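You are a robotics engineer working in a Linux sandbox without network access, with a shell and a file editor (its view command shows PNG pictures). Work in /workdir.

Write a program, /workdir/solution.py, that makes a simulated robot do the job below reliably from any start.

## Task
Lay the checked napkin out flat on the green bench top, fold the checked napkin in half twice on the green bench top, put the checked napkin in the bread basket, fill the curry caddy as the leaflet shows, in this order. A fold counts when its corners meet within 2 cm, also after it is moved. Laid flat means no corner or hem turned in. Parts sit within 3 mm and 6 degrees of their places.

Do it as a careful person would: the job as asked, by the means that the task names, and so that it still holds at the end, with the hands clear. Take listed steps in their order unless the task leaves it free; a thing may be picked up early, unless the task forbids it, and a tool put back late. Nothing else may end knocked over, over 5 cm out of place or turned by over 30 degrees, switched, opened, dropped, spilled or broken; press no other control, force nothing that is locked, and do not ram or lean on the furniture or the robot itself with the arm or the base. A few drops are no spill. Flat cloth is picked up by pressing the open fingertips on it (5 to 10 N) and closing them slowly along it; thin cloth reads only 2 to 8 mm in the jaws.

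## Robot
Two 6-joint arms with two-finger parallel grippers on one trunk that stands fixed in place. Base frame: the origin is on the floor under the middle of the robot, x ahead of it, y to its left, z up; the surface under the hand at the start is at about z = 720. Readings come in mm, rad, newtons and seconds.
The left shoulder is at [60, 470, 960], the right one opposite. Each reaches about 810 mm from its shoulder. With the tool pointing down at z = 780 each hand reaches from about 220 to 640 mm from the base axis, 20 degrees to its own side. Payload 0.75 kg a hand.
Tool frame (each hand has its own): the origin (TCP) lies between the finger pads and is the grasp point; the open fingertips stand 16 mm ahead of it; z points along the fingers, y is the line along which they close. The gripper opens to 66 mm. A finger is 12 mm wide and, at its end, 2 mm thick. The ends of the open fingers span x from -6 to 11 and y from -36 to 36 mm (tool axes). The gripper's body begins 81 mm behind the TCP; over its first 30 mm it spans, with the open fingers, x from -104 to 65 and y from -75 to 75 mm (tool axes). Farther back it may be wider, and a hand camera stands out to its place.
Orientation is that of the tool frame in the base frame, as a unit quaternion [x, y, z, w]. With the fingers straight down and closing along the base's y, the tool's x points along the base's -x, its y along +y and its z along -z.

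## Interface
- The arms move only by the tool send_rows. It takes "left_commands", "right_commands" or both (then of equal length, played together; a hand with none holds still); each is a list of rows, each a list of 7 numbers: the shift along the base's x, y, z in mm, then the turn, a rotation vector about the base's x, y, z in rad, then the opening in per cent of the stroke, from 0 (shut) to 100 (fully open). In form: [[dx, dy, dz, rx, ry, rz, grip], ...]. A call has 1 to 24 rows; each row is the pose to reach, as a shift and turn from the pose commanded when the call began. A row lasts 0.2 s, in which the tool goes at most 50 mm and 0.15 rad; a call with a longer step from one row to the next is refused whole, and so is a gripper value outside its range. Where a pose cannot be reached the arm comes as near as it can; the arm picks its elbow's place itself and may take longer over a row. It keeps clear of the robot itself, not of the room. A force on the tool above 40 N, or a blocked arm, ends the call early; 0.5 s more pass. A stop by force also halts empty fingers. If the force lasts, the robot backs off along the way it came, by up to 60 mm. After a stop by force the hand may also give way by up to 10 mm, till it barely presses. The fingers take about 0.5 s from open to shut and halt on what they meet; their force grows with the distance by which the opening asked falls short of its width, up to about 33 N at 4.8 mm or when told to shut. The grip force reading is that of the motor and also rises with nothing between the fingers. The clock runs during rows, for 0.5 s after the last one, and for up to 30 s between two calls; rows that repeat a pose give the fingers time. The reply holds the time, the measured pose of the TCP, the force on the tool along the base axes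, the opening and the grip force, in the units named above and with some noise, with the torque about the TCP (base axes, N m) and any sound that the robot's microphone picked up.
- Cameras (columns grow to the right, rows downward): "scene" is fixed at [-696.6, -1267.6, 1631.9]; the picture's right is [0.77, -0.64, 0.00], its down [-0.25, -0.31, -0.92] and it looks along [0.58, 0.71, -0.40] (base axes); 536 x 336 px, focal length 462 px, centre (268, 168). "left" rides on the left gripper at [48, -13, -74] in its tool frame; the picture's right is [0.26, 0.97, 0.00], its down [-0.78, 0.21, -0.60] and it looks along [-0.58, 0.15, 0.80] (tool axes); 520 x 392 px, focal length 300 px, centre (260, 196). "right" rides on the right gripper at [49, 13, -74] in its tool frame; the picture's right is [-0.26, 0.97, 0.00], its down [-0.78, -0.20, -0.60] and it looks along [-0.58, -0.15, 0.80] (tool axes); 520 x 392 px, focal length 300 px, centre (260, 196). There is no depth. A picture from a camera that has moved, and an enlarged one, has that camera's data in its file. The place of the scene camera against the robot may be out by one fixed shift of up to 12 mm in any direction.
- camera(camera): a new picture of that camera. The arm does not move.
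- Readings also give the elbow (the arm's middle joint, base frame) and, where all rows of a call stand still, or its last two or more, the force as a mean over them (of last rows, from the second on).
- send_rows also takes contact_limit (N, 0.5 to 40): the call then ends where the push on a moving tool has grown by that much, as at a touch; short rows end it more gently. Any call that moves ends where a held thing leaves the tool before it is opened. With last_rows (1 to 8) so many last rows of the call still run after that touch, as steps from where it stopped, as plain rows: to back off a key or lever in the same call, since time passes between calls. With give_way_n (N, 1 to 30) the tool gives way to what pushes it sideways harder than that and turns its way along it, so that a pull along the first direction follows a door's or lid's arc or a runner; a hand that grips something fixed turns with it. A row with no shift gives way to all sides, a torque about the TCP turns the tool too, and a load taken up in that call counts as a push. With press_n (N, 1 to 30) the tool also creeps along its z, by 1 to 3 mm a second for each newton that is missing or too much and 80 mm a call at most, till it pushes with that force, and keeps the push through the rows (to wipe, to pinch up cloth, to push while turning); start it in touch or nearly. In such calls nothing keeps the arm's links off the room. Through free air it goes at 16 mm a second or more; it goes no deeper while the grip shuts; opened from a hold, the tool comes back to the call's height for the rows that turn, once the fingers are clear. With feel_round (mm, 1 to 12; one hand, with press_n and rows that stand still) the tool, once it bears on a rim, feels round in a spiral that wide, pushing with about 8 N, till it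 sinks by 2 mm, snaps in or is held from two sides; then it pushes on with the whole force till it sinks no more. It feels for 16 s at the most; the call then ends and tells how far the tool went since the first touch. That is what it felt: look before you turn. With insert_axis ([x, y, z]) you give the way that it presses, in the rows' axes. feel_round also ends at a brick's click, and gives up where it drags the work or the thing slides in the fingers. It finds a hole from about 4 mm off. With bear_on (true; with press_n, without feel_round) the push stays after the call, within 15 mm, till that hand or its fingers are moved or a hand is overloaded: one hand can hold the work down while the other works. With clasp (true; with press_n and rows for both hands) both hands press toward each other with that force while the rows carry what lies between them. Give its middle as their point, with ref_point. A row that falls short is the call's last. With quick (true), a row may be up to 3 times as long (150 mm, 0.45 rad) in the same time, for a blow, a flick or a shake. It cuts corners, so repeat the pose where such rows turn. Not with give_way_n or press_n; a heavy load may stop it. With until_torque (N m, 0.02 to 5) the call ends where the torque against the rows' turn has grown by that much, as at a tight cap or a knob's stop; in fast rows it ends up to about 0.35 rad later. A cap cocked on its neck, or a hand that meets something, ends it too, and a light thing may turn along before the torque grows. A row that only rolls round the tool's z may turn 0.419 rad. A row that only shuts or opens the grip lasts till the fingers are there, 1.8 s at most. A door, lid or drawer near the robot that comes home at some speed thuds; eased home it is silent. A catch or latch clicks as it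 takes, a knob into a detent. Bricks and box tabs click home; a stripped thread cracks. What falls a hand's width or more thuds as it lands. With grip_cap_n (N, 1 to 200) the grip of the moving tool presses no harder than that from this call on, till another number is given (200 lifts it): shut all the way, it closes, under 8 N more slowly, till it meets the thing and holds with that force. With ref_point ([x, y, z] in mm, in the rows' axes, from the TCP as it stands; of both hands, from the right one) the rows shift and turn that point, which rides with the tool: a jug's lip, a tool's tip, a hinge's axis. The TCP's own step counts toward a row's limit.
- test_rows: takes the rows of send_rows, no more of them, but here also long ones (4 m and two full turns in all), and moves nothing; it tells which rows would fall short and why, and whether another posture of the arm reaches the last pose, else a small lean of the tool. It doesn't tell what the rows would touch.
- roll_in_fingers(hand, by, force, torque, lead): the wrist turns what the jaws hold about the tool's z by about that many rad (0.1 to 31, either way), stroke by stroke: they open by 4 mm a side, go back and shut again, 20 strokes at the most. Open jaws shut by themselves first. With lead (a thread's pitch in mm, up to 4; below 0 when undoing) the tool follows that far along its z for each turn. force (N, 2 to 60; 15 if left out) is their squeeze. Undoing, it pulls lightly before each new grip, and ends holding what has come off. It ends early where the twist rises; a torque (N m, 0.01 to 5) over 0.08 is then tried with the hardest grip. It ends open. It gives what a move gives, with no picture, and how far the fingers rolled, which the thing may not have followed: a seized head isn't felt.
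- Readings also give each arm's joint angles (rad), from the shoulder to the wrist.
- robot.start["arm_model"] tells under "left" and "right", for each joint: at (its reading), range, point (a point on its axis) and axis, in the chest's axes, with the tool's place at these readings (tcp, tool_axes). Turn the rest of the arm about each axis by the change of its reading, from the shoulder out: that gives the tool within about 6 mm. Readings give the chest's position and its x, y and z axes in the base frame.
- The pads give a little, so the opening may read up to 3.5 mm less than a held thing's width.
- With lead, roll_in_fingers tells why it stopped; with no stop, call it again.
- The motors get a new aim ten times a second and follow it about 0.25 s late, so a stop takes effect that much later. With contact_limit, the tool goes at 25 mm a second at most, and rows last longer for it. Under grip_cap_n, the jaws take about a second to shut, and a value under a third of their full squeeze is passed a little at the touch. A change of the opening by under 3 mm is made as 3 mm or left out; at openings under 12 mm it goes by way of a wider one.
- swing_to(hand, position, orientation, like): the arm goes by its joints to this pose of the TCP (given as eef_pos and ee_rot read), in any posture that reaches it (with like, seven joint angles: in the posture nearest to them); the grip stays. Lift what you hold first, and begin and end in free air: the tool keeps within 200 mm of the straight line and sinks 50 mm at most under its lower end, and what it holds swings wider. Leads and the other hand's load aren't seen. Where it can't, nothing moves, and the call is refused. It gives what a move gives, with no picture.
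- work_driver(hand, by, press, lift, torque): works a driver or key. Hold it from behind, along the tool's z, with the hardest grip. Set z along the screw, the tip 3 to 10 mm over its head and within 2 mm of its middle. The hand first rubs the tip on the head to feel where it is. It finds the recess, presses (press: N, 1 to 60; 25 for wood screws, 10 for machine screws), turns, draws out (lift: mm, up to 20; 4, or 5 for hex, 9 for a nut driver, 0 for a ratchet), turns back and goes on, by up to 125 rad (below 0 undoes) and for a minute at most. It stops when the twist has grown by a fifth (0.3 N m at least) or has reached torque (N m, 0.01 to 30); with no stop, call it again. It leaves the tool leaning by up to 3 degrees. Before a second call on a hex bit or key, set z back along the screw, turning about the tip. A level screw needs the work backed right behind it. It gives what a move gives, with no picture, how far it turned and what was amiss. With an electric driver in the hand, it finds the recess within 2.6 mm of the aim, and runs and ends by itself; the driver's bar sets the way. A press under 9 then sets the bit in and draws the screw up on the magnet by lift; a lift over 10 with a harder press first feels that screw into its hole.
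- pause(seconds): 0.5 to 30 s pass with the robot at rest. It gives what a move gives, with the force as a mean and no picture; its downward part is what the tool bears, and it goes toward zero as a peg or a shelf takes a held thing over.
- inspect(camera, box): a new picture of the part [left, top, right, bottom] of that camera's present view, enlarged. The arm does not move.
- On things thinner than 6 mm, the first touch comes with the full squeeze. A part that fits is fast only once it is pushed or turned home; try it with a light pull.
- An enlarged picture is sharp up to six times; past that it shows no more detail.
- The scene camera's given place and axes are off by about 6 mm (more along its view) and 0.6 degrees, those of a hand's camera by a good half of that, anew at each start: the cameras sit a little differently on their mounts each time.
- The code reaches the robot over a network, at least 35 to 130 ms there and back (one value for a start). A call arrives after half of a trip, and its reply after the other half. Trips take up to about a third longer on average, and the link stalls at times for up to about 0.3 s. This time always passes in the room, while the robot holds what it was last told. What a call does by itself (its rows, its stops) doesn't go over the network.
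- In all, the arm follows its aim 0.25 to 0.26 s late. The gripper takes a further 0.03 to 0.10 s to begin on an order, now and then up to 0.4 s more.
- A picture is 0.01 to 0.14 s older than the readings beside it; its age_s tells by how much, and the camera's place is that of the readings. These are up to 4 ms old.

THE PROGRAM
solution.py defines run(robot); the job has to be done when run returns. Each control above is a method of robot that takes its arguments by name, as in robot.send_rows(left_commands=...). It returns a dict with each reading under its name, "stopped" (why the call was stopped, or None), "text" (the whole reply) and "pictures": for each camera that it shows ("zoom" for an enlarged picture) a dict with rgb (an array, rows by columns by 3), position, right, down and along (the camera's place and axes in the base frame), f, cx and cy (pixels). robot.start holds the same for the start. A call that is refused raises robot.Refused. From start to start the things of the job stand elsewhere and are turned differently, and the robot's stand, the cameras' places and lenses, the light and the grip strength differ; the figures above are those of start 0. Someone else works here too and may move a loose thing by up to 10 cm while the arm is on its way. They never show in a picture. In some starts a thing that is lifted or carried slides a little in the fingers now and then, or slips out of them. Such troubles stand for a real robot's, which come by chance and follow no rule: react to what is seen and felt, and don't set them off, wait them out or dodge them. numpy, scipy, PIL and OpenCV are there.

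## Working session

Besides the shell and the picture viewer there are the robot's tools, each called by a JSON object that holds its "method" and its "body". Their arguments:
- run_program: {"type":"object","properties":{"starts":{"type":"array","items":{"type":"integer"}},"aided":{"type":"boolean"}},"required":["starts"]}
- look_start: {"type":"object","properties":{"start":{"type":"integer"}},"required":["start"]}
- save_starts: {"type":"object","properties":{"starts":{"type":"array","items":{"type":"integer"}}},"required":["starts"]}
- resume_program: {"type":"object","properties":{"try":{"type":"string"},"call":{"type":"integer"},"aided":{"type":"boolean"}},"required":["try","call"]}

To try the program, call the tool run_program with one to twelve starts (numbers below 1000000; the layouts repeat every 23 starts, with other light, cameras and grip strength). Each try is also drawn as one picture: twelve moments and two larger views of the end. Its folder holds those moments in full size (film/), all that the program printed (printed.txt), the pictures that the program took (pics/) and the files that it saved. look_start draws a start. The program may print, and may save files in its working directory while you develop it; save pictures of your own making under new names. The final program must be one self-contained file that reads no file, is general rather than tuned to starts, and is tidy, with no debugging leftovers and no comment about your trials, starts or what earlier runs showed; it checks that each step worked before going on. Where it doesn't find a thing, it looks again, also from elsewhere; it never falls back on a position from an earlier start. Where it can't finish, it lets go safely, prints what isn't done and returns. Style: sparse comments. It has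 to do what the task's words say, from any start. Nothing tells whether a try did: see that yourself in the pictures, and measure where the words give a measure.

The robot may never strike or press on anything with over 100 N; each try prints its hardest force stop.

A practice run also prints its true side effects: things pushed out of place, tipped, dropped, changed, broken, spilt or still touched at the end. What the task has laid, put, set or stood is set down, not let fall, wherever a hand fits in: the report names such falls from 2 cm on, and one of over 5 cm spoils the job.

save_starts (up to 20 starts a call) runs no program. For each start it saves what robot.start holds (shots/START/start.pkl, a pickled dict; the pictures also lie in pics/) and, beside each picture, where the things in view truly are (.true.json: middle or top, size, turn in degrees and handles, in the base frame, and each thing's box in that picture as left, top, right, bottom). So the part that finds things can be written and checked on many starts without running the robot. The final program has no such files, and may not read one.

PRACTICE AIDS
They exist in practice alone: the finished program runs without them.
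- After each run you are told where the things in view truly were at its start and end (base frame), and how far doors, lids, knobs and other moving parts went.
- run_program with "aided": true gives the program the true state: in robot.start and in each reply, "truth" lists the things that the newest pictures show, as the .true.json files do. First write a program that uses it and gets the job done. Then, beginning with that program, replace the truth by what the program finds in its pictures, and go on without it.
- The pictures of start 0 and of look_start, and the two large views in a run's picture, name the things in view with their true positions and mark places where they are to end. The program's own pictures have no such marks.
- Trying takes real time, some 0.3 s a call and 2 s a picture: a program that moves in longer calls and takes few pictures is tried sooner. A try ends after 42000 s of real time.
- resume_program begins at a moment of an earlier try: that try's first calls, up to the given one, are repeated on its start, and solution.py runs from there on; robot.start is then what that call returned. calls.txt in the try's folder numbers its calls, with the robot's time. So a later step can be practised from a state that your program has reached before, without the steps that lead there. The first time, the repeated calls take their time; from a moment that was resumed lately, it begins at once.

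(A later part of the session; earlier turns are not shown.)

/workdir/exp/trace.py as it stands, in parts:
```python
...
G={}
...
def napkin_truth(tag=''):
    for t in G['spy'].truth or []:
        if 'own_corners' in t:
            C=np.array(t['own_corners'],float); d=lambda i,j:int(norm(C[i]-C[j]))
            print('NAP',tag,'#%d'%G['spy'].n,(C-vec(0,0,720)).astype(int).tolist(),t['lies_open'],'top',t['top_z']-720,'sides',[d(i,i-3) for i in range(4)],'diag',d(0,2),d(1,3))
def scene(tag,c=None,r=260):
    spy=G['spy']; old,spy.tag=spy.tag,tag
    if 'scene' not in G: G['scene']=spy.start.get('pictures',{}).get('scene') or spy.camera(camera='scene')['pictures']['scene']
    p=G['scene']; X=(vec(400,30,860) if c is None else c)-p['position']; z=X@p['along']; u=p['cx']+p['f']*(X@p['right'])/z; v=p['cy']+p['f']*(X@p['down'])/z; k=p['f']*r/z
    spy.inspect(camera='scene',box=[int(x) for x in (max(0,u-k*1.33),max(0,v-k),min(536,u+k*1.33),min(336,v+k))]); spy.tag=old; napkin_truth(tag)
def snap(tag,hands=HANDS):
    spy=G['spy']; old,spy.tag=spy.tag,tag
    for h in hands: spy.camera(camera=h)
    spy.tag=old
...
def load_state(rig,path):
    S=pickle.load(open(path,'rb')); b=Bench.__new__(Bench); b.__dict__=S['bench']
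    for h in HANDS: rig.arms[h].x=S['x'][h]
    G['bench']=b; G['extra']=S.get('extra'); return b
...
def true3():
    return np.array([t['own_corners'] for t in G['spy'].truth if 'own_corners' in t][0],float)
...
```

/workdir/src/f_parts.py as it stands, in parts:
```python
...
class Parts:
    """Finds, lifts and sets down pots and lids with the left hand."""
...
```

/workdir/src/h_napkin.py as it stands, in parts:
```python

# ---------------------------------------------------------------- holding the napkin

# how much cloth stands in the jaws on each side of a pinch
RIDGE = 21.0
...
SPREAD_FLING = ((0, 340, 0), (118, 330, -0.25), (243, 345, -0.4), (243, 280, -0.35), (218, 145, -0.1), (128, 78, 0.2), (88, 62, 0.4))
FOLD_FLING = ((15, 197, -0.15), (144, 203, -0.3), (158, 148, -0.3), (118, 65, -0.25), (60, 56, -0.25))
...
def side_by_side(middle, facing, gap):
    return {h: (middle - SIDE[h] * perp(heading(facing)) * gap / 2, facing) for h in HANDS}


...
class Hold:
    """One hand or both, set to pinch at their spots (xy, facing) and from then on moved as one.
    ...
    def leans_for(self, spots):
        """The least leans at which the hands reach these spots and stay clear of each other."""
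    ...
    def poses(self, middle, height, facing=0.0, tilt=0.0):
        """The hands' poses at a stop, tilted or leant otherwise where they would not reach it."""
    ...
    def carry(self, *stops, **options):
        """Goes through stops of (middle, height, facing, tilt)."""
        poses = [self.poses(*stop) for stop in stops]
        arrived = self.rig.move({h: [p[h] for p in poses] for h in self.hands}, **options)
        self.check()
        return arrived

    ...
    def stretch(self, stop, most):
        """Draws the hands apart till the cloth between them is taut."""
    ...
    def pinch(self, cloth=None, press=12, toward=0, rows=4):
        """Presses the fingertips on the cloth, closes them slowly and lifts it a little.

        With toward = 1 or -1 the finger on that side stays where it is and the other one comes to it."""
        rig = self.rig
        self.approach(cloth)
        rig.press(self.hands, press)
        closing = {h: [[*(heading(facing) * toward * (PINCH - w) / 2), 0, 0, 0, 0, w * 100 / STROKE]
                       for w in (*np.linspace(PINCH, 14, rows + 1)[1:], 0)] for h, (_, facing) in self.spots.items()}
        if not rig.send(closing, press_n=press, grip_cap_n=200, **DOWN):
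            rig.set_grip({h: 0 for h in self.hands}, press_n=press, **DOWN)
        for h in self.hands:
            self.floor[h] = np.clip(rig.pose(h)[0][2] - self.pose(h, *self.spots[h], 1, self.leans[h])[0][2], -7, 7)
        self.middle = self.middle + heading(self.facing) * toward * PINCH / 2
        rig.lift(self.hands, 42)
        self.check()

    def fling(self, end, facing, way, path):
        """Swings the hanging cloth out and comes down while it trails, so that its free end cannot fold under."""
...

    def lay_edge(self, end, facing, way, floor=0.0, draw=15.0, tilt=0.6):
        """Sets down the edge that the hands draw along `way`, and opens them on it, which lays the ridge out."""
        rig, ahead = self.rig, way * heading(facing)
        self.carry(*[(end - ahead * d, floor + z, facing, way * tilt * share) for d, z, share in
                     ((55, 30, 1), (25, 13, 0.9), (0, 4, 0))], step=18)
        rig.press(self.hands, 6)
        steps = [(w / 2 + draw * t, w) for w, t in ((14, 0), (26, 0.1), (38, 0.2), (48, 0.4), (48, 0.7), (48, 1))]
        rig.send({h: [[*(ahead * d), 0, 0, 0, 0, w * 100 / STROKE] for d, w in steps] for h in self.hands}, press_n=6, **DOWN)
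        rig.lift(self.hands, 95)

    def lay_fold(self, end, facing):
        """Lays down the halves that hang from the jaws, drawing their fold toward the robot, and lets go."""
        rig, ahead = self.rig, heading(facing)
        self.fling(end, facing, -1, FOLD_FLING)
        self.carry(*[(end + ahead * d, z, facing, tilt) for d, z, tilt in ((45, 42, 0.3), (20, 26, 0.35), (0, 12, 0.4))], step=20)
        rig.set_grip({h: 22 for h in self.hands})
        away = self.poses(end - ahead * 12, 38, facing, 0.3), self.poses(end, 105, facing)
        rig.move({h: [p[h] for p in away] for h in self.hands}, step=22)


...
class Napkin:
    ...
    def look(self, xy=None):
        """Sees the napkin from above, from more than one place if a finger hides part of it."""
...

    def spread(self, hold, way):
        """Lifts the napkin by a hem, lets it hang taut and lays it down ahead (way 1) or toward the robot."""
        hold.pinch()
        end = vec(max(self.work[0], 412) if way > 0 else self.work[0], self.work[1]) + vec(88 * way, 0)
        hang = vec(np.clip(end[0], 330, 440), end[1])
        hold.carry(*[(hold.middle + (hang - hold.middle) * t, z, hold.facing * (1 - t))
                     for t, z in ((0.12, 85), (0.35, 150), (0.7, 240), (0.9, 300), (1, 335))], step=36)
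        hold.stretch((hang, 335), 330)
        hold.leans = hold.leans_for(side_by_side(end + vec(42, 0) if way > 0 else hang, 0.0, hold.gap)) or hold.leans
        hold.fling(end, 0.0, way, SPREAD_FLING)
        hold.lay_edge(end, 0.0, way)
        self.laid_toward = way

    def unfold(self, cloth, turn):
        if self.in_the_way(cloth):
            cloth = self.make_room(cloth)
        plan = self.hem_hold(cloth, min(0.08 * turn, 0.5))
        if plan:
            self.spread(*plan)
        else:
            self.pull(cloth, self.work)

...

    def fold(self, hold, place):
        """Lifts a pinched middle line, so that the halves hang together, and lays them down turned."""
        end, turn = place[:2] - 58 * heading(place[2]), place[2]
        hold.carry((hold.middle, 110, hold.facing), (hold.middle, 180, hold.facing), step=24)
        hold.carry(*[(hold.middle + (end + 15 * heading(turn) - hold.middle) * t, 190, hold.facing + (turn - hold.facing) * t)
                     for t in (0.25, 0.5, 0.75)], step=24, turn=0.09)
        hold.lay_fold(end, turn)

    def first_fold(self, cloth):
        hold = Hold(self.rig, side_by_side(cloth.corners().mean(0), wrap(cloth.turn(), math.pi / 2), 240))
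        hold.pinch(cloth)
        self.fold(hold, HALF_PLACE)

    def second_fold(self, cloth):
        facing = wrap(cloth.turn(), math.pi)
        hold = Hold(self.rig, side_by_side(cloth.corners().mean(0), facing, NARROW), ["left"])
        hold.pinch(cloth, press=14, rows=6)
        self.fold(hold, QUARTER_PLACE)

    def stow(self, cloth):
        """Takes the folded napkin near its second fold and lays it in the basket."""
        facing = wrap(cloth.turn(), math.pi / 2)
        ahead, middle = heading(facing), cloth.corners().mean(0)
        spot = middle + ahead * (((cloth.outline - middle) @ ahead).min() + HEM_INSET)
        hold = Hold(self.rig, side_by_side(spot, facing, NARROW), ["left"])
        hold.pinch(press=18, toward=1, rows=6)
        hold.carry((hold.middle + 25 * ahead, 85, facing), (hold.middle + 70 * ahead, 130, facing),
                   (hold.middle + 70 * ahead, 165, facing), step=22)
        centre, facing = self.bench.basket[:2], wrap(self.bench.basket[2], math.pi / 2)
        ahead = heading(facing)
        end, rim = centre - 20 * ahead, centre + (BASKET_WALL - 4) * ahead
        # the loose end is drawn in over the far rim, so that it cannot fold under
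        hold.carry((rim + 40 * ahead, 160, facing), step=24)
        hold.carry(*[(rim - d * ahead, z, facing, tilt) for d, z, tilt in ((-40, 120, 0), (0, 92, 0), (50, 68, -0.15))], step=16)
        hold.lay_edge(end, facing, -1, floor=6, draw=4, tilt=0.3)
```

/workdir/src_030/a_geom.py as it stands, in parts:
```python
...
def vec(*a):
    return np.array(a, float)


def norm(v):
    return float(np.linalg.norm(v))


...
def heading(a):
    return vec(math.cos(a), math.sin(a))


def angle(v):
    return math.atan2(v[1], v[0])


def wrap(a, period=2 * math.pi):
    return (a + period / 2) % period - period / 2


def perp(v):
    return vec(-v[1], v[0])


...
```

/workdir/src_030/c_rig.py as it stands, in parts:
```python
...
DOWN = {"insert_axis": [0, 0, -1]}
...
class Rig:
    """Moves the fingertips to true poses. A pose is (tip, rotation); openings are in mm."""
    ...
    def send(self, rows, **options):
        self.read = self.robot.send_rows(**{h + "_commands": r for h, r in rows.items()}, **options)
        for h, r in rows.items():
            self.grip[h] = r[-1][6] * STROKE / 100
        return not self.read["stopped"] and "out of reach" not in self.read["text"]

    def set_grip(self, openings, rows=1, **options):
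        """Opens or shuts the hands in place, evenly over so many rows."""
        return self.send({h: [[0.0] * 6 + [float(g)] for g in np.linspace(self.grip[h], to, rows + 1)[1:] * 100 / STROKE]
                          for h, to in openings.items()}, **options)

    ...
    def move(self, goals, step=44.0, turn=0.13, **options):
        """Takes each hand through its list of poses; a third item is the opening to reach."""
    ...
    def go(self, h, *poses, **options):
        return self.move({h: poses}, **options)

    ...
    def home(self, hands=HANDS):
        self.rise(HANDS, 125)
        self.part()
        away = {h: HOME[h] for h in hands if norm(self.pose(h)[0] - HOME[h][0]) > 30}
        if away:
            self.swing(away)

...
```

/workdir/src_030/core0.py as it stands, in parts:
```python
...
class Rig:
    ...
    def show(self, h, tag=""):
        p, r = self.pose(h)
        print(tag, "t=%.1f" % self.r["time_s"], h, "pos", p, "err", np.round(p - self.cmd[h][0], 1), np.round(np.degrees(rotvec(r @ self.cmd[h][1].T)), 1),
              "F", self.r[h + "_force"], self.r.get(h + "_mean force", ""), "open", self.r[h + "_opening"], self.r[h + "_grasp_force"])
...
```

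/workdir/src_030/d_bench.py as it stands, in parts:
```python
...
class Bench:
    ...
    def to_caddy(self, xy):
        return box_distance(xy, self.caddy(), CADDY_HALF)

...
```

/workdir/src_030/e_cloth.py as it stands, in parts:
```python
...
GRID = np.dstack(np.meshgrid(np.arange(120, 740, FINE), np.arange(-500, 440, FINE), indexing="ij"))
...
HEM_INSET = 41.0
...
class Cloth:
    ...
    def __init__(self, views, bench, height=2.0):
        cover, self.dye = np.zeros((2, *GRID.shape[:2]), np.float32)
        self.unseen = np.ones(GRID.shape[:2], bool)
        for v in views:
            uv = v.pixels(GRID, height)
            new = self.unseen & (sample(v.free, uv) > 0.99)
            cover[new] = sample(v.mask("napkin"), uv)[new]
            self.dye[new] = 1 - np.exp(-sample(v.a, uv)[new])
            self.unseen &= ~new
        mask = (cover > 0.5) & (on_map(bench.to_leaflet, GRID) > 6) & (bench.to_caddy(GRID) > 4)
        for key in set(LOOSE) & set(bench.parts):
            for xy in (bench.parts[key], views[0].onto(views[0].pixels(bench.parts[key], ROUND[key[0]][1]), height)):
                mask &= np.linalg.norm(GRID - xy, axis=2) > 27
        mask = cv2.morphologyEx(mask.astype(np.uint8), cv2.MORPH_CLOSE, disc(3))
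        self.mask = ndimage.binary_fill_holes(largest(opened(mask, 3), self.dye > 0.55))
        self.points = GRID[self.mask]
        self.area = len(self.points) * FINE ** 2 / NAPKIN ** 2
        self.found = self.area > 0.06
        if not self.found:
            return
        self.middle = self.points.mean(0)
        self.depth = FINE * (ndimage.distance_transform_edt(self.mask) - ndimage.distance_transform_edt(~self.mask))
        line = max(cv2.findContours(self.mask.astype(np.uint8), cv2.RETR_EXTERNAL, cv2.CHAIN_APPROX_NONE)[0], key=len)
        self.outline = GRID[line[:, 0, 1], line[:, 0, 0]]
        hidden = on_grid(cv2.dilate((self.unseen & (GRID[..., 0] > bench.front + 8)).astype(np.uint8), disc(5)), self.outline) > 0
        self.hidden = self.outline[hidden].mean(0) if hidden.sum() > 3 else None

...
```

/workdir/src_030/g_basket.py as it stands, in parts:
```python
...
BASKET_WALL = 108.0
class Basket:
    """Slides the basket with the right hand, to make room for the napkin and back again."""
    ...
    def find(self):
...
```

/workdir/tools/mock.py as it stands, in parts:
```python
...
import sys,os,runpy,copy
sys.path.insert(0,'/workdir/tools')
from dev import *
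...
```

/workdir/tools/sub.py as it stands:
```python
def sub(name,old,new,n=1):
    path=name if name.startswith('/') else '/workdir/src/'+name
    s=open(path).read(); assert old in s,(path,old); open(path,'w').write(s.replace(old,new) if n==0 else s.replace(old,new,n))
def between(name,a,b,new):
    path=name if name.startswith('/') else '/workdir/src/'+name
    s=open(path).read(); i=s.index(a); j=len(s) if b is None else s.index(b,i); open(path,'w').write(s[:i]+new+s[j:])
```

View /workdir/view/a.png

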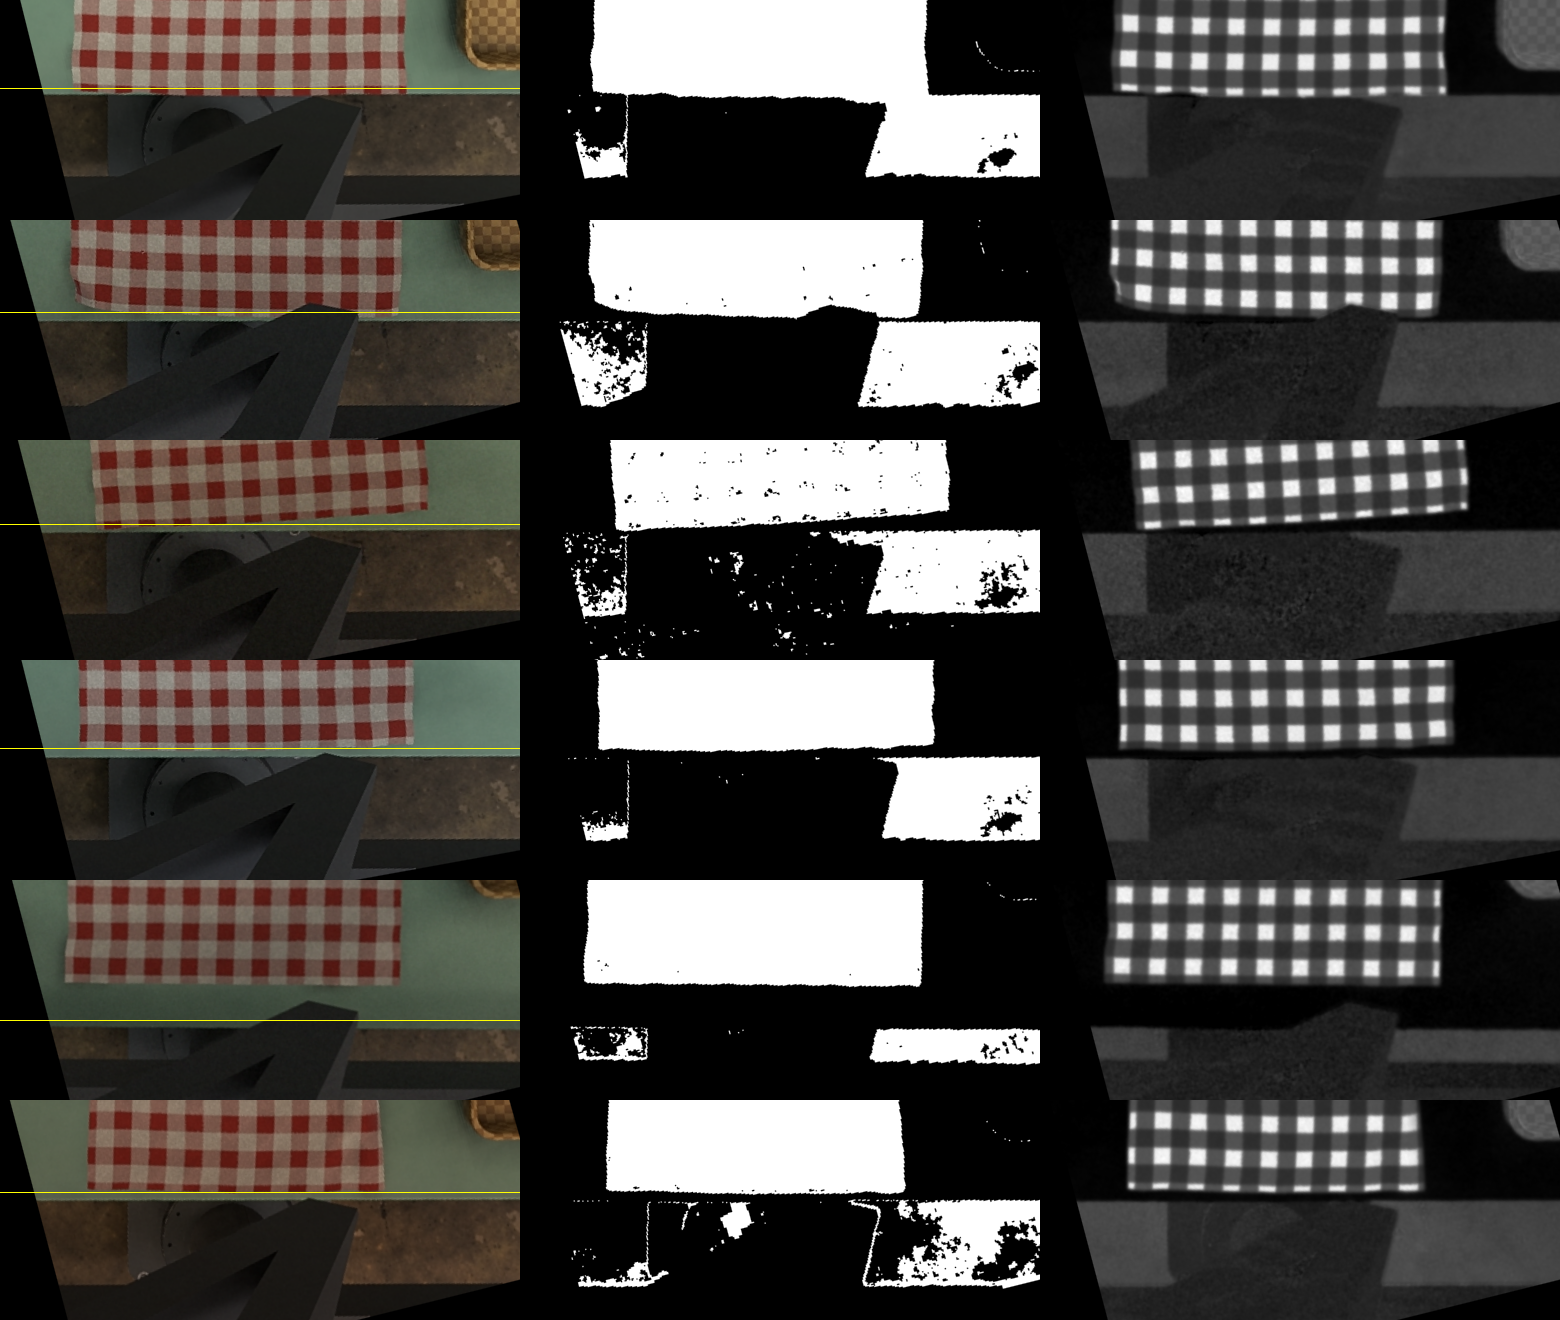

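```bash
cd /workdir && cat > /tmp/e.py <<'EOF'
import sys; sys.path.insert(0,'/workdir/tools')
from sub import *
sub('e_cloth.py','''(bench.to_caddy(GRID) > 4)
''','''(bench.to_caddy(GRID) > 4)
        mask &= GRID[..., 0] > bench.front - 8
''')
between('h_napkin.py','        if not rig.send(closing','        for h in self.hands:\n            self.floor','''        if not rig.send(closing, grip_cap_n=200):
            rig.set_grip({h: 0 for h in self.hands}, press_n=press, **DOWN)
''')
between('h_napkin.py','    def lay_fold(','\n\n# ------','''    def lay_fold(self, end, facing, way):
        """Lays down the halves that hang from the jaws, drawing their fold along `way`, and lets go."""
        rig, ahead = self.rig, way * heading(facing)
        self.fling(end, facing, way, FOLD_FLING)
        self.carry(*[(end - ahead * d, z, facing, -way * tilt) for d, z, tilt in ((45, 42, 0.3), (20, 26, 0.35), (0, 12, 0.4))], step=20)
        rig.set_grip({h: 22 for h in self.hands})
        away = self.poses(end + ahead * 12, 38, facing, -way * 0.3), self.poses(end, 105, facing)
        rig.move({h: [p[h] for p in away] for h in self.hands}, step=22)
''')
between('h_napkin.py','    def spread(','    def unfold(','''    def swing_out(self, hold, end, way):
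        """Lifts the napkin by its pinched hem, lets it hang taut and swings it down to trail behind the hands."""
        hang = vec(np.clip(end[0], 330, 420), end[1])
        hold.carry(*[(hold.middle + (hang - hold.middle) * t, z, hold.facing * (1 - t))
                     for t, z in ((0.12, 85), (0.35, 150), (0.7, 240), (0.9, 300), (1, 335))], step=36)
        hold.stretch((hang, 335), 330)
        hold.leans = hold.leans_for(side_by_side(end + vec(42, 0) if way > 0 else hang, 0.0, hold.gap)) or hold.leans
        hold.fling(end, 0.0, way, SPREAD_FLING)

    def spread(self, hold, way):
        """Lays the napkin down by a hem, drawing it ahead (way 1) or toward the robot."""
        end = vec(max(self.work[0] + 96, 500) if way > 0 else self.work[0] - 90, self.work[1])
        hold.pinch()
        self.swing_out(hold, end, way)
        hold.lay_edge(end, 0.0, way)
        self.laid_toward = way

''')
between('h_napkin.py','    def fold(self, hold, place)',None,'''    def first_fold(self, cloth):
        """Lifts the napkin by its near hem, draws the other half onto the bench and lays this half back over it."""
        facing = wrap(cloth.turn(), math.pi / 2)
        corners = sorted(cloth.corners(), key=lambda c: c @ heading(facing))
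        hold = Hold(self.rig, side_by_side(np.mean(corners[:2], 0) + HEM_INSET * heading(facing), facing, 244))
        hold.pinch(cloth)
        hem = vec(max(self.bench.front + 25, 270), self.work[1])
        self.swing_out(hold, vec(505, hem[1]), 1)
        hold.carry((hem + (255, 0), 55, 0, 0.3), step=20)
        hold.carry((hem + (215, 0), 90, 0, 0), (hem + (170, 0), 98, 0, -0.3), step=20)
        hem, facing = self.lower_hem(hold)
        ahead = heading(facing)
        hold.carry((hem + 135 * ahead, 72, facing, -0.45), step=18)
        hold.lay_edge(hem + 58 * ahead, facing, -1, floor=2, draw=0, reach=0.7)

    def second_fold(self, cloth):
        """Lifts the middle line, so that the halves hang together, and lays them down before the basket."""
        facing = wrap(cloth.turn() + math.pi / 2, math.pi) - math.pi / 2
        hold = Hold(self.rig, {"right": (cloth.corners().mean(0), facing)})
        hold.pinch(cloth, press=14, rows=6)
        turn = wrap(self.bench.basket[2], math.pi / 2) - math.pi / 2
        end = self.bench.basket[:2] - heading(turn) * (BASKET_WALL + 60)
        hold.carry((hold.middle, 110, facing), (hold.middle, 180, facing), step=24)
        hold.carry(*[(hold.middle + (end - hold.middle) * t, 190, facing + (turn - facing) * t) for t in (0.25, 0.5, 0.75)], step=24, turn=0.09)
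        hold.lay_fold(end, turn, 1)

    def stow(self, cloth):
        """Takes the folded napkin near its second fold and draws it over the rim into the basket."""
        facing = wrap(cloth.turn(), math.pi / 2) - math.pi / 2
        ahead, middle = heading(facing), cloth.corners().mean(0)
        hold = Hold(self.rig, {"right": (middle + ahead * (((cloth.outline - middle) @ ahead).max() - HEM_INSET - 2), facing)})
        hold.pinch(press=16, rows=6)
        centre, facing = self.bench.basket[:2], wrap(self.bench.basket[2], math.pi / 2) - math.pi / 2
        ahead = heading(facing)
        hold.carry(*[(centre + d * ahead, z, facing, tilt) for d, z, tilt in ((-150, 58, 0.3), (-100, 62, 0.45), (-60, 55, 0.45))], step=14)
        hold.lay_edge(centre + 20 * ahead, facing, 1, floor=8, draw=3, tilt=0.45)
''')
sub('h_napkin.py','draw=15.0, tilt=0.6):','draw=15.0, tilt=0.6, reach=1.0):')
sub('h_napkin.py','(end - ahead * d, floor + z, facing, way * tilt * share)','(end - ahead * d * reach, floor + z, facing, way * tilt * share)')
EOF
python3 /tmp/e.py && cat > exp/t9.py <<'EOF'
def lower_hem(self,hold):
    show('over'); snap('over'); napkin_truth('over'); scene('over',vec(400,20,760),200)
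    C=true3(); low=C[np.argsort(C[:,2])[:2],:2]; low=low[np.argsort(-low[:,1])]
    return low.mean(0),angle(-perp(low[0]-low[1]))
Napkin.lower_hem=lower_hem
_fl=Hold.fling
def fl(self,end,facing,way,path):
    _fl(self,end,facing,way,path); show('flung',self.hands); snap('flung',self.hands); napkin_truth('flung')
Hold.fling=fl
_press=Rig.press
def press(self,hands,force):
    if force==6: snap('low',hands); napkin_truth('low')
    _press(self,hands,force)
Rig.press=press
_le=Hold.lay_edge
def le(self,*a,**k):
    snap('pre',self.hands); napkin_truth('pre'); _le(self,*a,**k)
Hold.lay_edge=le
def body(rig):
    bench=load_state(rig,'/workdir/runs/031_start8/state.pkl')
    parts=Parts(rig,bench); basket=Basket(rig,bench); nap=Napkin(rig,bench,parts,basket)
    cloth=nap.look()
    nap.first_fold(cloth); cloth=nap.look(); print('BASE',G['spy'].n)
    C=true3(); d=sorted(norm(C[i]-C[i-1]) for i in range(4))
    if d[1]>35: return
    rig.home(['left']); nap.second_fold(cloth); cloth=nap.look(vec(390,-50)); print('BASE',G['spy'].n)
    if cloth.area>.33: return
    rig.home(['left']); nap.stow(cloth); basket.find(); napkin_truth('end')
EOF
./build.sh t9 && sed -n 80,100p tools/mock.py
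```

```text
1754 solution.py
def lf(s,end,f,*a,**k): _lf(s,end,f,*a,**k); setrect(end+58*heading(f),f,(165,330 if s.gap>150 else 165))
def le(s,end,f,way,*a,**k):
    _le(s,end,f,way,*a,**k)
    if s.turned: setrect(end+16*heading(f),f,(165,165))
    else: setrect(end-way*88*heading(f),f,(330,330))
NS['Hold'].lay_fold,NS['Hold'].lay_edge=lf,le
_sl=NS['Basket'].slide
def sl(s,goal,*a,**k): _sl(s,goal,*a,**k); s.bench.basket=goal
NS['Basket'].slide=sl
NS['run'](r); print('mock time',r.t,file=sys.stderr)
```

```bash
cd /workdir && ls && wc -l src/*.py && cat src/h_napkin.py
```

```text
__pycache__
build.sh
cal006.pkl
exp
pics
runs
shots
solution.py
src
src_024
src_030
start0
tools
view
  132 src/a_geom.py
  370 src/b_view.py
  219 src/c_rig.py
  148 src/core0.py
  120 src/d_bench.py
  114 src/e_cloth.py
  224 src/f_parts.py
   79 src/g_basket.py
  342 src/h_napkin.py
   28 src/z_main.py
 1776 total


# ---------------------------------------------------------------- holding the napkin

# how much cloth stands in the jaws on each side of a pinch
RIDGE = 21.0
NARROW = 100.0
LEANS = sorted(np.arange(-0.3, 0.56, 0.05), key=abs)
# a row each: how far the hands are short of their goal, their height and their tilt
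SPREAD_FLING = ((0, 340, 0), (118, 330, -0.25), (243, 345, -0.4), (243, 280, -0.35), (218, 145, -0.1), (128, 78, 0.2), (88, 62, 0.4))
FOLD_FLING = ((15, 197, -0.15), (144, 203, -0.3), (158, 148, -0.3), (118, 65, -0.25), (60, 56, -0.25))


class Slipped(Exception):
    pass


def side_by_side(middle, facing, gap):
    return {h: (middle - SIDE[h] * perp(heading(facing)) * gap / 2, facing) for h in HANDS}


def handy(h, tip, r, spare=0.0):
    """Whether a pose is in reach without turning the wrist over, with the hand's body off the bench."""
    return (can_reach(h, tip, r, spare) and abs(joints_at(h, tip, r)[3]) < 1.6
            and hand_balls(h, tip, r)[:9, 2].min() > BENCH + 42)


class Hold:
    """One hand or both, set to pinch at their spots (xy, facing) and from then on moved as one.

    The jaws close along `facing`. Tilt swings the tips that way, lean swings them toward the other hand,
    and a hand that is `turned` has its camera on the inner side."""

    def __init__(self, rig, spots, turned=()):
        self.rig, self.spots, self.turned = rig, spots, turned
        self.hands = list(spots)
        self.floor = {h: 0.0 for h in spots}
        self.leans = self.leans_for(spots)
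        first, last = spots[self.hands[0]], spots[self.hands[-1]]
        self.middle, self.gap = (first[0] + last[0]) / 2, norm(first[0] - last[0])
        self.facing = angle(-perp(first[0] - last[0])) if self.gap else first[1]

    def pose(self, h, xy, facing, height, lean, tilt=0.0):
        inward = SIDE[h] * math.pi / 2
        r = rz(facing) @ ry(-tilt) @ tool(inward + math.pi * (h in self.turned), lean, inward)
        return above(xy, height + self.floor[h] + 7 * abs(math.sin(lean))), r

    def leans_for(self, spots):
        """The least leans at which the hands reach these spots and stay clear of each other."""
        def fits(h, lean):
            return all(handy(h, *self.pose(h, *spots[h], z, lean), 0.05) for z in (0, 70))

        leans = {h: next((a for a in LEANS if fits(h, a)), None) for h in spots}
        if None in leans.values():
            return None
        while len(spots) == 2 and hands_apart(*[self.pose(h, *spots[h], 0, leans[h]) for h in HANDS]) < 20:
            free = [h for h in HANDS if leans[h] < 0.53 - 0.1 * (h in self.turned) and fits(h, leans[h] + 0.05)]
            if not free:
                return None
            leans[min(free, key=leans.get)] += 0.05
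        return leans

    def poses(self, middle, height, facing=0.0, tilt=0.0):
        """The hands' poses at a stop, tilted or leant otherwise where they would not reach it."""
        changes = sorted(itertools.product(np.arange(-0.8, 0.81, 0.05), np.arange(0, 0.6, 0.1)),
                         key=lambda c: abs(c[0] - tilt) + 2 * c[1])
        spots, out = side_by_side(middle, facing, self.gap), {}
        for h, lean in self.leans.items():
            poses = (self.pose(h, *spots[h], height, lean + more, a) for a, more in [(tilt, 0)] + changes)
            out[h] = next((p for p in poses if handy(h, *p, 0.03)), self.pose(h, *spots[h], height, lean))
        return out

    def check(self):
        if min(self.rig.opening(h) for h in self.hands) < 0.7:
            raise Slipped

    def carry(self, *stops, **options):
        """Goes through stops of (middle, height, facing, tilt)."""
        poses = [self.poses(*stop) for stop in stops]
        arrived = self.rig.move({h: [p[h] for p in poses] for h in self.hands}, **options)
        self.check()
        return arrived

    def span(self):
        return norm(self.rig.pose("left")[0] - self.rig.pose("right")[0])

    def stretch(self, stop, most):
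        """Draws the hands apart till the cloth between them is taut."""
        self.gap += 8
        self.carry(stop)
        if self.span() > self.gap - 6 and self.gap < most:
            self.gap = most
            self.carry(stop, step=5, contact_limit=5)
        self.gap = self.span() - 4

    def approach(self, cloth=None):
        """Brings the open fingertips down to their spots; on a flat cloth they aim by its checks."""
        rig, spots = self.rig, dict(self.spots)

        def at(h, height, apart=0.0):
            xy, facing = spots[h]
            return (*self.pose(h, xy + unit(xy - self.middle) * apart, facing, height, self.leans[h]), PINCH)

        ready = {h: at(h, 110, 45) if can_reach(h, *at(h, 110, 45)[:2]) else at(h, 90) for h in spots}
        if not rig.swing(ready):
            rig.home()
            rig.swing(ready)
        rig.move({h: [at(h, 60), at(h, 35)] for h in spots})
        if cloth:
            spots = {h: (xy + cloth.weave_shift(rig.look(h), xy, facing), facing) for h, (xy, facing) in spots.items()}
            rig.move({h: [at(h, 26)] for h in spots})
        rig.move({h: [at(h, z) for z in (17, 8, 4)] for h in spots})

    def pinch(self, cloth=None, press=12, toward=0, rows=4):
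        """Presses the fingertips on the cloth, closes them slowly and lifts it a little.

        With toward = 1 or -1 the finger on that side stays where it is and the other one comes to it."""
        rig = self.rig
        self.approach(cloth)
        rig.press(self.hands, press)
        closing = {h: [[*(heading(facing) * toward * (PINCH - w) / 2), 0, 0, 0, 0, w * 100 / STROKE]
                       for w in (*np.linspace(PINCH, 14, rows + 1)[1:], 0)] for h, (_, facing) in self.spots.items()}
        if not rig.send(closing, grip_cap_n=200):
            rig.set_grip({h: 0 for h in self.hands}, press_n=press, **DOWN)
        for h in self.hands:
            self.floor[h] = np.clip(rig.pose(h)[0][2] - self.pose(h, *self.spots[h], 1, self.leans[h])[0][2], -7, 7)
        self.middle = self.middle + heading(self.facing) * toward * PINCH / 2
        rig.lift(self.hands, 42)
        self.check()

    def fling(self, end, facing, way, path):
        """Swings the hanging cloth out and comes down while it trails, so that its free end cannot fold under."""
        stops = [(end - way * heading(facing) * d, z, facing, way * tilt) for d, z, tilt in path]
        self.carry(stops[0], step=24)
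        self.rig.robot.pause(seconds=1.5)
        self.check()
        poses = [self.poses(*stop) for stop in stops[1:]]
        self.rig.follow({h: [(*p[h], 0) for p in poses] for h in self.hands}, quick=True)
        self.check()

    def lay_edge(self, end, facing, way, floor=0.0, draw=15.0, tilt=0.6, reach=1.0):
        """Sets down the edge that the hands draw along `way`, and opens them on it, which lays the ridge out."""
        rig, ahead = self.rig, way * heading(facing)
        self.carry(*[(end - ahead * d * reach, floor + z, facing, way * tilt * share) for d, z, share in
                     ((55, 30, 1), (25, 13, 0.9), (0, 4, 0))], step=18)
        rig.press(self.hands, 6)
        steps = [(w / 2 + draw * t, w) for w, t in ((14, 0), (26, 0.1), (38, 0.2), (48, 0.4), (48, 0.7), (48, 1))]
        rig.send({h: [[*(ahead * d), 0, 0, 0, 0, w * 100 / STROKE] for d, w in steps] for h in self.hands}, press_n=6, **DOWN)
        rig.lift(self.hands, 95)

    def lay_fold(self, end, facing, way):
        """Lays down the halves that hang from the jaws, drawing their fold along `way`, and lets go."""
        rig, ahead = self.rig, way * heading(facing)
        self.fling(end, facing, way, FOLD_FLING)
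        self.carry(*[(end - ahead * d, z, facing, -way * tilt) for d, z, tilt in ((45, 42, 0.3), (20, 26, 0.35), (0, 12, 0.4))], step=20)
        rig.set_grip({h: 22 for h in self.hands})
        away = self.poses(end + ahead * 12, 38, facing, -way * 0.3), self.poses(end, 105, facing)
        rig.move({h: [p[h] for p in away] for h in self.hands}, step=22)


# ---------------------------------------------------------------- the napkin's part of the job

class Napkin:
    def __init__(self, rig, bench, parts, basket):
        self.rig, self.bench, self.parts, self.basket = rig, bench, parts, basket
        self.work = bench.work
        self.chance = np.random.default_rng(0)
        self.laid_toward = 0

    def look(self, xy=None):
        """Sees the napkin from above, from more than one place if a finger hides part of it."""
        rig, bench = self.rig, self.bench
        xy = self.work if xy is None else xy
        rig.rise(HANDS, 100)
        rig.part()
        views, cloth = [], None
        for shift in ((0, 0), (0, 200), (0, -150), (-120, 0)):
            aim = xy + shift if cloth is None or not cloth.found else cloth.middle + 0.6 * (cloth.hidden - cloth.middle)
            goals = {"left": viewpoint("left", aim, 560, (1.6, 1.3), 0.85), "right": HOME["right"]}
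            if not rig.swing(goals):
                rig.swing(goals, quick=False)
            whole = rig.look("left")
            bench.note(whole)
            views += [rig.look("left", [70, 65, 410, 321]), whole]
            cloth = Cloth(views, bench)
            if cloth.found and cloth.hidden is None:
                break
        if not cloth.found:
            raise Failed("the napkin was not found")
        bench.cloth = cloth
        return cloth

    def drop(self):
        """Lowers whatever cloth the hands still hold and lets it go."""
        rig = self.rig
        holding = [h for h in HANDS if rig.grip[h] < 10 and rig.opening(h) > 0.7]
        if holding:
            poses = {h: rig.pose(h) for h in HANDS}
            rig.move({h: [(above(p, 12 if h in holding else max(p[2] - BENCH - 400, 60)), r)]
                      for h, (p, r) in poses.items() if rig.grip[h] < 10}, step=30)
        rig.set_grip({h: max(rig.grip[h], 45) for h in HANDS})

    # ------------------------------------------------------------ making room

    def in_the_way(self, cloth):
        parts = self.bench.parts
        return [k for k in LOOSE if k in parts and (self.bench.to_work(parts[k]) < 65 or cloth.distance(parts[k]) < 45)]

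    def pull(self, cloth, goal):
        """Draws the napkin along the bench by its middle."""
        xy = GRID.reshape(-1, 2)[np.argmax(np.minimum(cloth.depth, 50) - 0.1 * np.linalg.norm(GRID - goal, axis=2))]
        goal = xy + goal - cloth.middle
        h = "left" if xy[1] + goal[1] > 0 else "right"
        hold = Hold(self.rig, {h: (xy, bearing(h, xy) - SIDE[h] * math.pi / 2)})
        if not hold.leans:
            raise Failed("the napkin is out of reach")
        try:
            hold.pinch()
            hold.carry((goal, 35, hold.facing), step=25)
        except Slipped:
            pass
        self.drop()

    def make_room(self, cloth):
        """Clears the work place of pots and lids, first drawing the napkin off any that it touches or hides."""
        parts = self.bench.parts
        for turn in range(5):
            missing = [k for k in LOOSE if k not in parts]
            touching = [parts[k] for k in LOOSE if k in parts and cloth.distance(parts[k]) < 33]
            if (missing or touching) and turn < 2:
                away = unit(cloth.middle - np.mean(touching, 0)) if touching else vec(0.4, -0.9)
                self.pull(cloth, np.clip(cloth.middle + 90 * away, self.work - 60, self.work + 60))
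            elif self.in_the_way(cloth):
                self.rig.home(["right"])
                for key in self.in_the_way(cloth):
                    self.parts.move_aside(key)
            else:
                break
            cloth = self.look()
        return cloth

    # ------------------------------------------------------------ laying it flat

    def has_headroom(self, hold):
        return all(self.bench.headroom(h, *hold.pose(h, *spot, 0, hold.leans[h])) > 8 for h, spot in hold.spots.items())

    def hem_hold(self, cloth, whim):
        """A hold to lift the napkin by, far apart on one hem with little cloth outside it, and that hem's side."""
        edge, inward, flat, hem = cloth.holds()
        spot = edge + HEM_INSET * inward
        i, j = [k.ravel() for k in np.indices((len(edge),) * 2)]
        line = spot[i] - spot[j]
        gap = np.linalg.norm(line, axis=1)
        keep = (gap > 115) & (gap < 330) & (line[:, 1] > -0.4 * gap)
        i, j, gap, ahead = i[keep], j[keep], gap[keep], line[keep, ::-1] * vec(1, -1) / gap[keep, None]
        square = [(inward[k] * ahead).sum(1) for k in (i, j)]
        keep = (square[0] * square[1] > 0) & (np.minimum(abs(square[0]), abs(square[1])) > 0.45)
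        i, j, gap, ahead, out = i[keep], j[keep], gap[keep], ahead[keep], -np.sign(square[0][keep])
        points = cloth.points[::1 + len(cloth.points) // 250]
        outside = ((points @ ahead.T - (spot[i] * ahead).sum(1)) * out > HEM_INSET + 6).mean(0)
        worth = (0.3 + hem + 0.2 * flat) * np.exp(whim * np.cos(np.arctan2(*inward.T) + self.chance.uniform(0, 7)))
        score = gap ** 1.5 * np.sqrt(worth[i] * worth[j] * abs(square[0] * square[1])[keep]) * (1 - 3 * outside)
        score *= 1 - 0.35 * (ahead[:, 0] * out * self.laid_toward > 0.7)
        failed = set()
        for k in np.argsort(-score):
            spots = {h: (spot[n], angle(-inward[n] * out[k])) for h, n in zip(HANDS, (i[k], j[k]))}
            tried = [("left", i[k], out[k]), ("right", j[k], out[k]), (i[k] // 3, j[k] // 3)]
            if score[k] < 0 or len(failed) > 400:
                break
            if failed.intersection(tried):
                continue
            alone = [t for t in tried[:2] if not Hold(self.rig, {t[0]: spots[t[0]]}).leans]
            hold = None if alone else Hold(self.rig, spots)
            if hold and hold.leans and self.has_headroom(hold):
                return hold, out[k]
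            failed.update(alone or tried[2:])
        return None

    def swing_out(self, hold, end, way):
        """Lifts the napkin by its pinched hem, lets it hang taut and swings it down to trail behind the hands."""
        hang = vec(np.clip(end[0], 330, 420), end[1])
        hold.carry(*[(hold.middle + (hang - hold.middle) * t, z, hold.facing * (1 - t))
                     for t, z in ((0.12, 85), (0.35, 150), (0.7, 240), (0.9, 300), (1, 335))], step=36)
        hold.stretch((hang, 335), 330)
        hold.leans = hold.leans_for(side_by_side(end + vec(42, 0) if way > 0 else hang, 0.0, hold.gap)) or hold.leans
        hold.fling(end, 0.0, way, SPREAD_FLING)

    def spread(self, hold, way):
        """Lays the napkin down by a hem, drawing it ahead (way 1) or toward the robot."""
        end = vec(max(self.work[0] + 96, 500) if way > 0 else self.work[0] - 90, self.work[1])
        hold.pinch()
        self.swing_out(hold, end, way)
        hold.lay_edge(end, 0.0, way)
        self.laid_toward = way

    def unfold(self, cloth, turn):
        if self.in_the_way(cloth):
            cloth = self.make_room(cloth)
        plan = self.hem_hold(cloth, min(0.08 * turn, 0.5))
        if plan:
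            self.spread(*plan)
        else:
            self.pull(cloth, self.work)

    # ------------------------------------------------------------ folding

    def first_fold(self, cloth):
        """Lifts the napkin by its near hem, draws the other half onto the bench and lays this half back over it."""
        facing = wrap(cloth.turn(), math.pi / 2)
        corners = sorted(cloth.corners(), key=lambda c: c @ heading(facing))
        hold = Hold(self.rig, side_by_side(np.mean(corners[:2], 0) + HEM_INSET * heading(facing), facing, 244))
        hold.pinch(cloth)
        hem = vec(max(self.bench.front + 25, 270), self.work[1])
        self.swing_out(hold, vec(505, hem[1]), 1)
        hold.carry((hem + (255, 0), 55, 0, 0.3), step=20)
        hold.carry((hem + (215, 0), 90, 0, 0), (hem + (170, 0), 98, 0, -0.3), step=20)
        hem, facing = self.lower_hem(hold)
        ahead = heading(facing)
        hold.carry((hem + 135 * ahead, 72, facing, -0.45), step=18)
        hold.lay_edge(hem + 58 * ahead, facing, -1, floor=2, draw=0, reach=0.7)

    def second_fold(self, cloth):
        """Lifts the middle line, so that the halves hang together, and lays them down before the basket."""
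        facing = wrap(cloth.turn() + math.pi / 2, math.pi) - math.pi / 2
        hold = Hold(self.rig, {"right": (cloth.corners().mean(0), facing)})
        hold.pinch(cloth, press=14, rows=6)
        turn = wrap(self.bench.basket[2], math.pi / 2) - math.pi / 2
        end = self.bench.basket[:2] - heading(turn) * (BASKET_WALL + 60)
        hold.carry((hold.middle, 110, facing), (hold.middle, 180, facing), step=24)
        hold.carry(*[(hold.middle + (end - hold.middle) * t, 190, facing + (turn - facing) * t) for t in (0.25, 0.5, 0.75)], step=24, turn=0.09)
        hold.lay_fold(end, turn, 1)

    def stow(self, cloth):
        """Takes the folded napkin near its second fold and draws it over the rim into the basket."""
        facing = wrap(cloth.turn(), math.pi / 2) - math.pi / 2
        ahead, middle = heading(facing), cloth.corners().mean(0)
        hold = Hold(self.rig, {"right": (middle + ahead * (((cloth.outline - middle) @ ahead).max() - HEM_INSET - 2), facing)})
        hold.pinch(press=16, rows=6)
        centre, facing = self.bench.basket[:2], wrap(self.bench.basket[2], math.pi / 2) - math.pi / 2
        ahead = heading(facing)
        hold.carry(*[(centre + d * ahead, z, facing, tilt) for d, z, tilt in ((-150, 58, 0.3), (-100, 62, 0.45), (-60, 55, 0.45))], step=14)
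        hold.lay_edge(centre + 20 * ahead, facing, 1, floor=8, draw=3, tilt=0.45)
```

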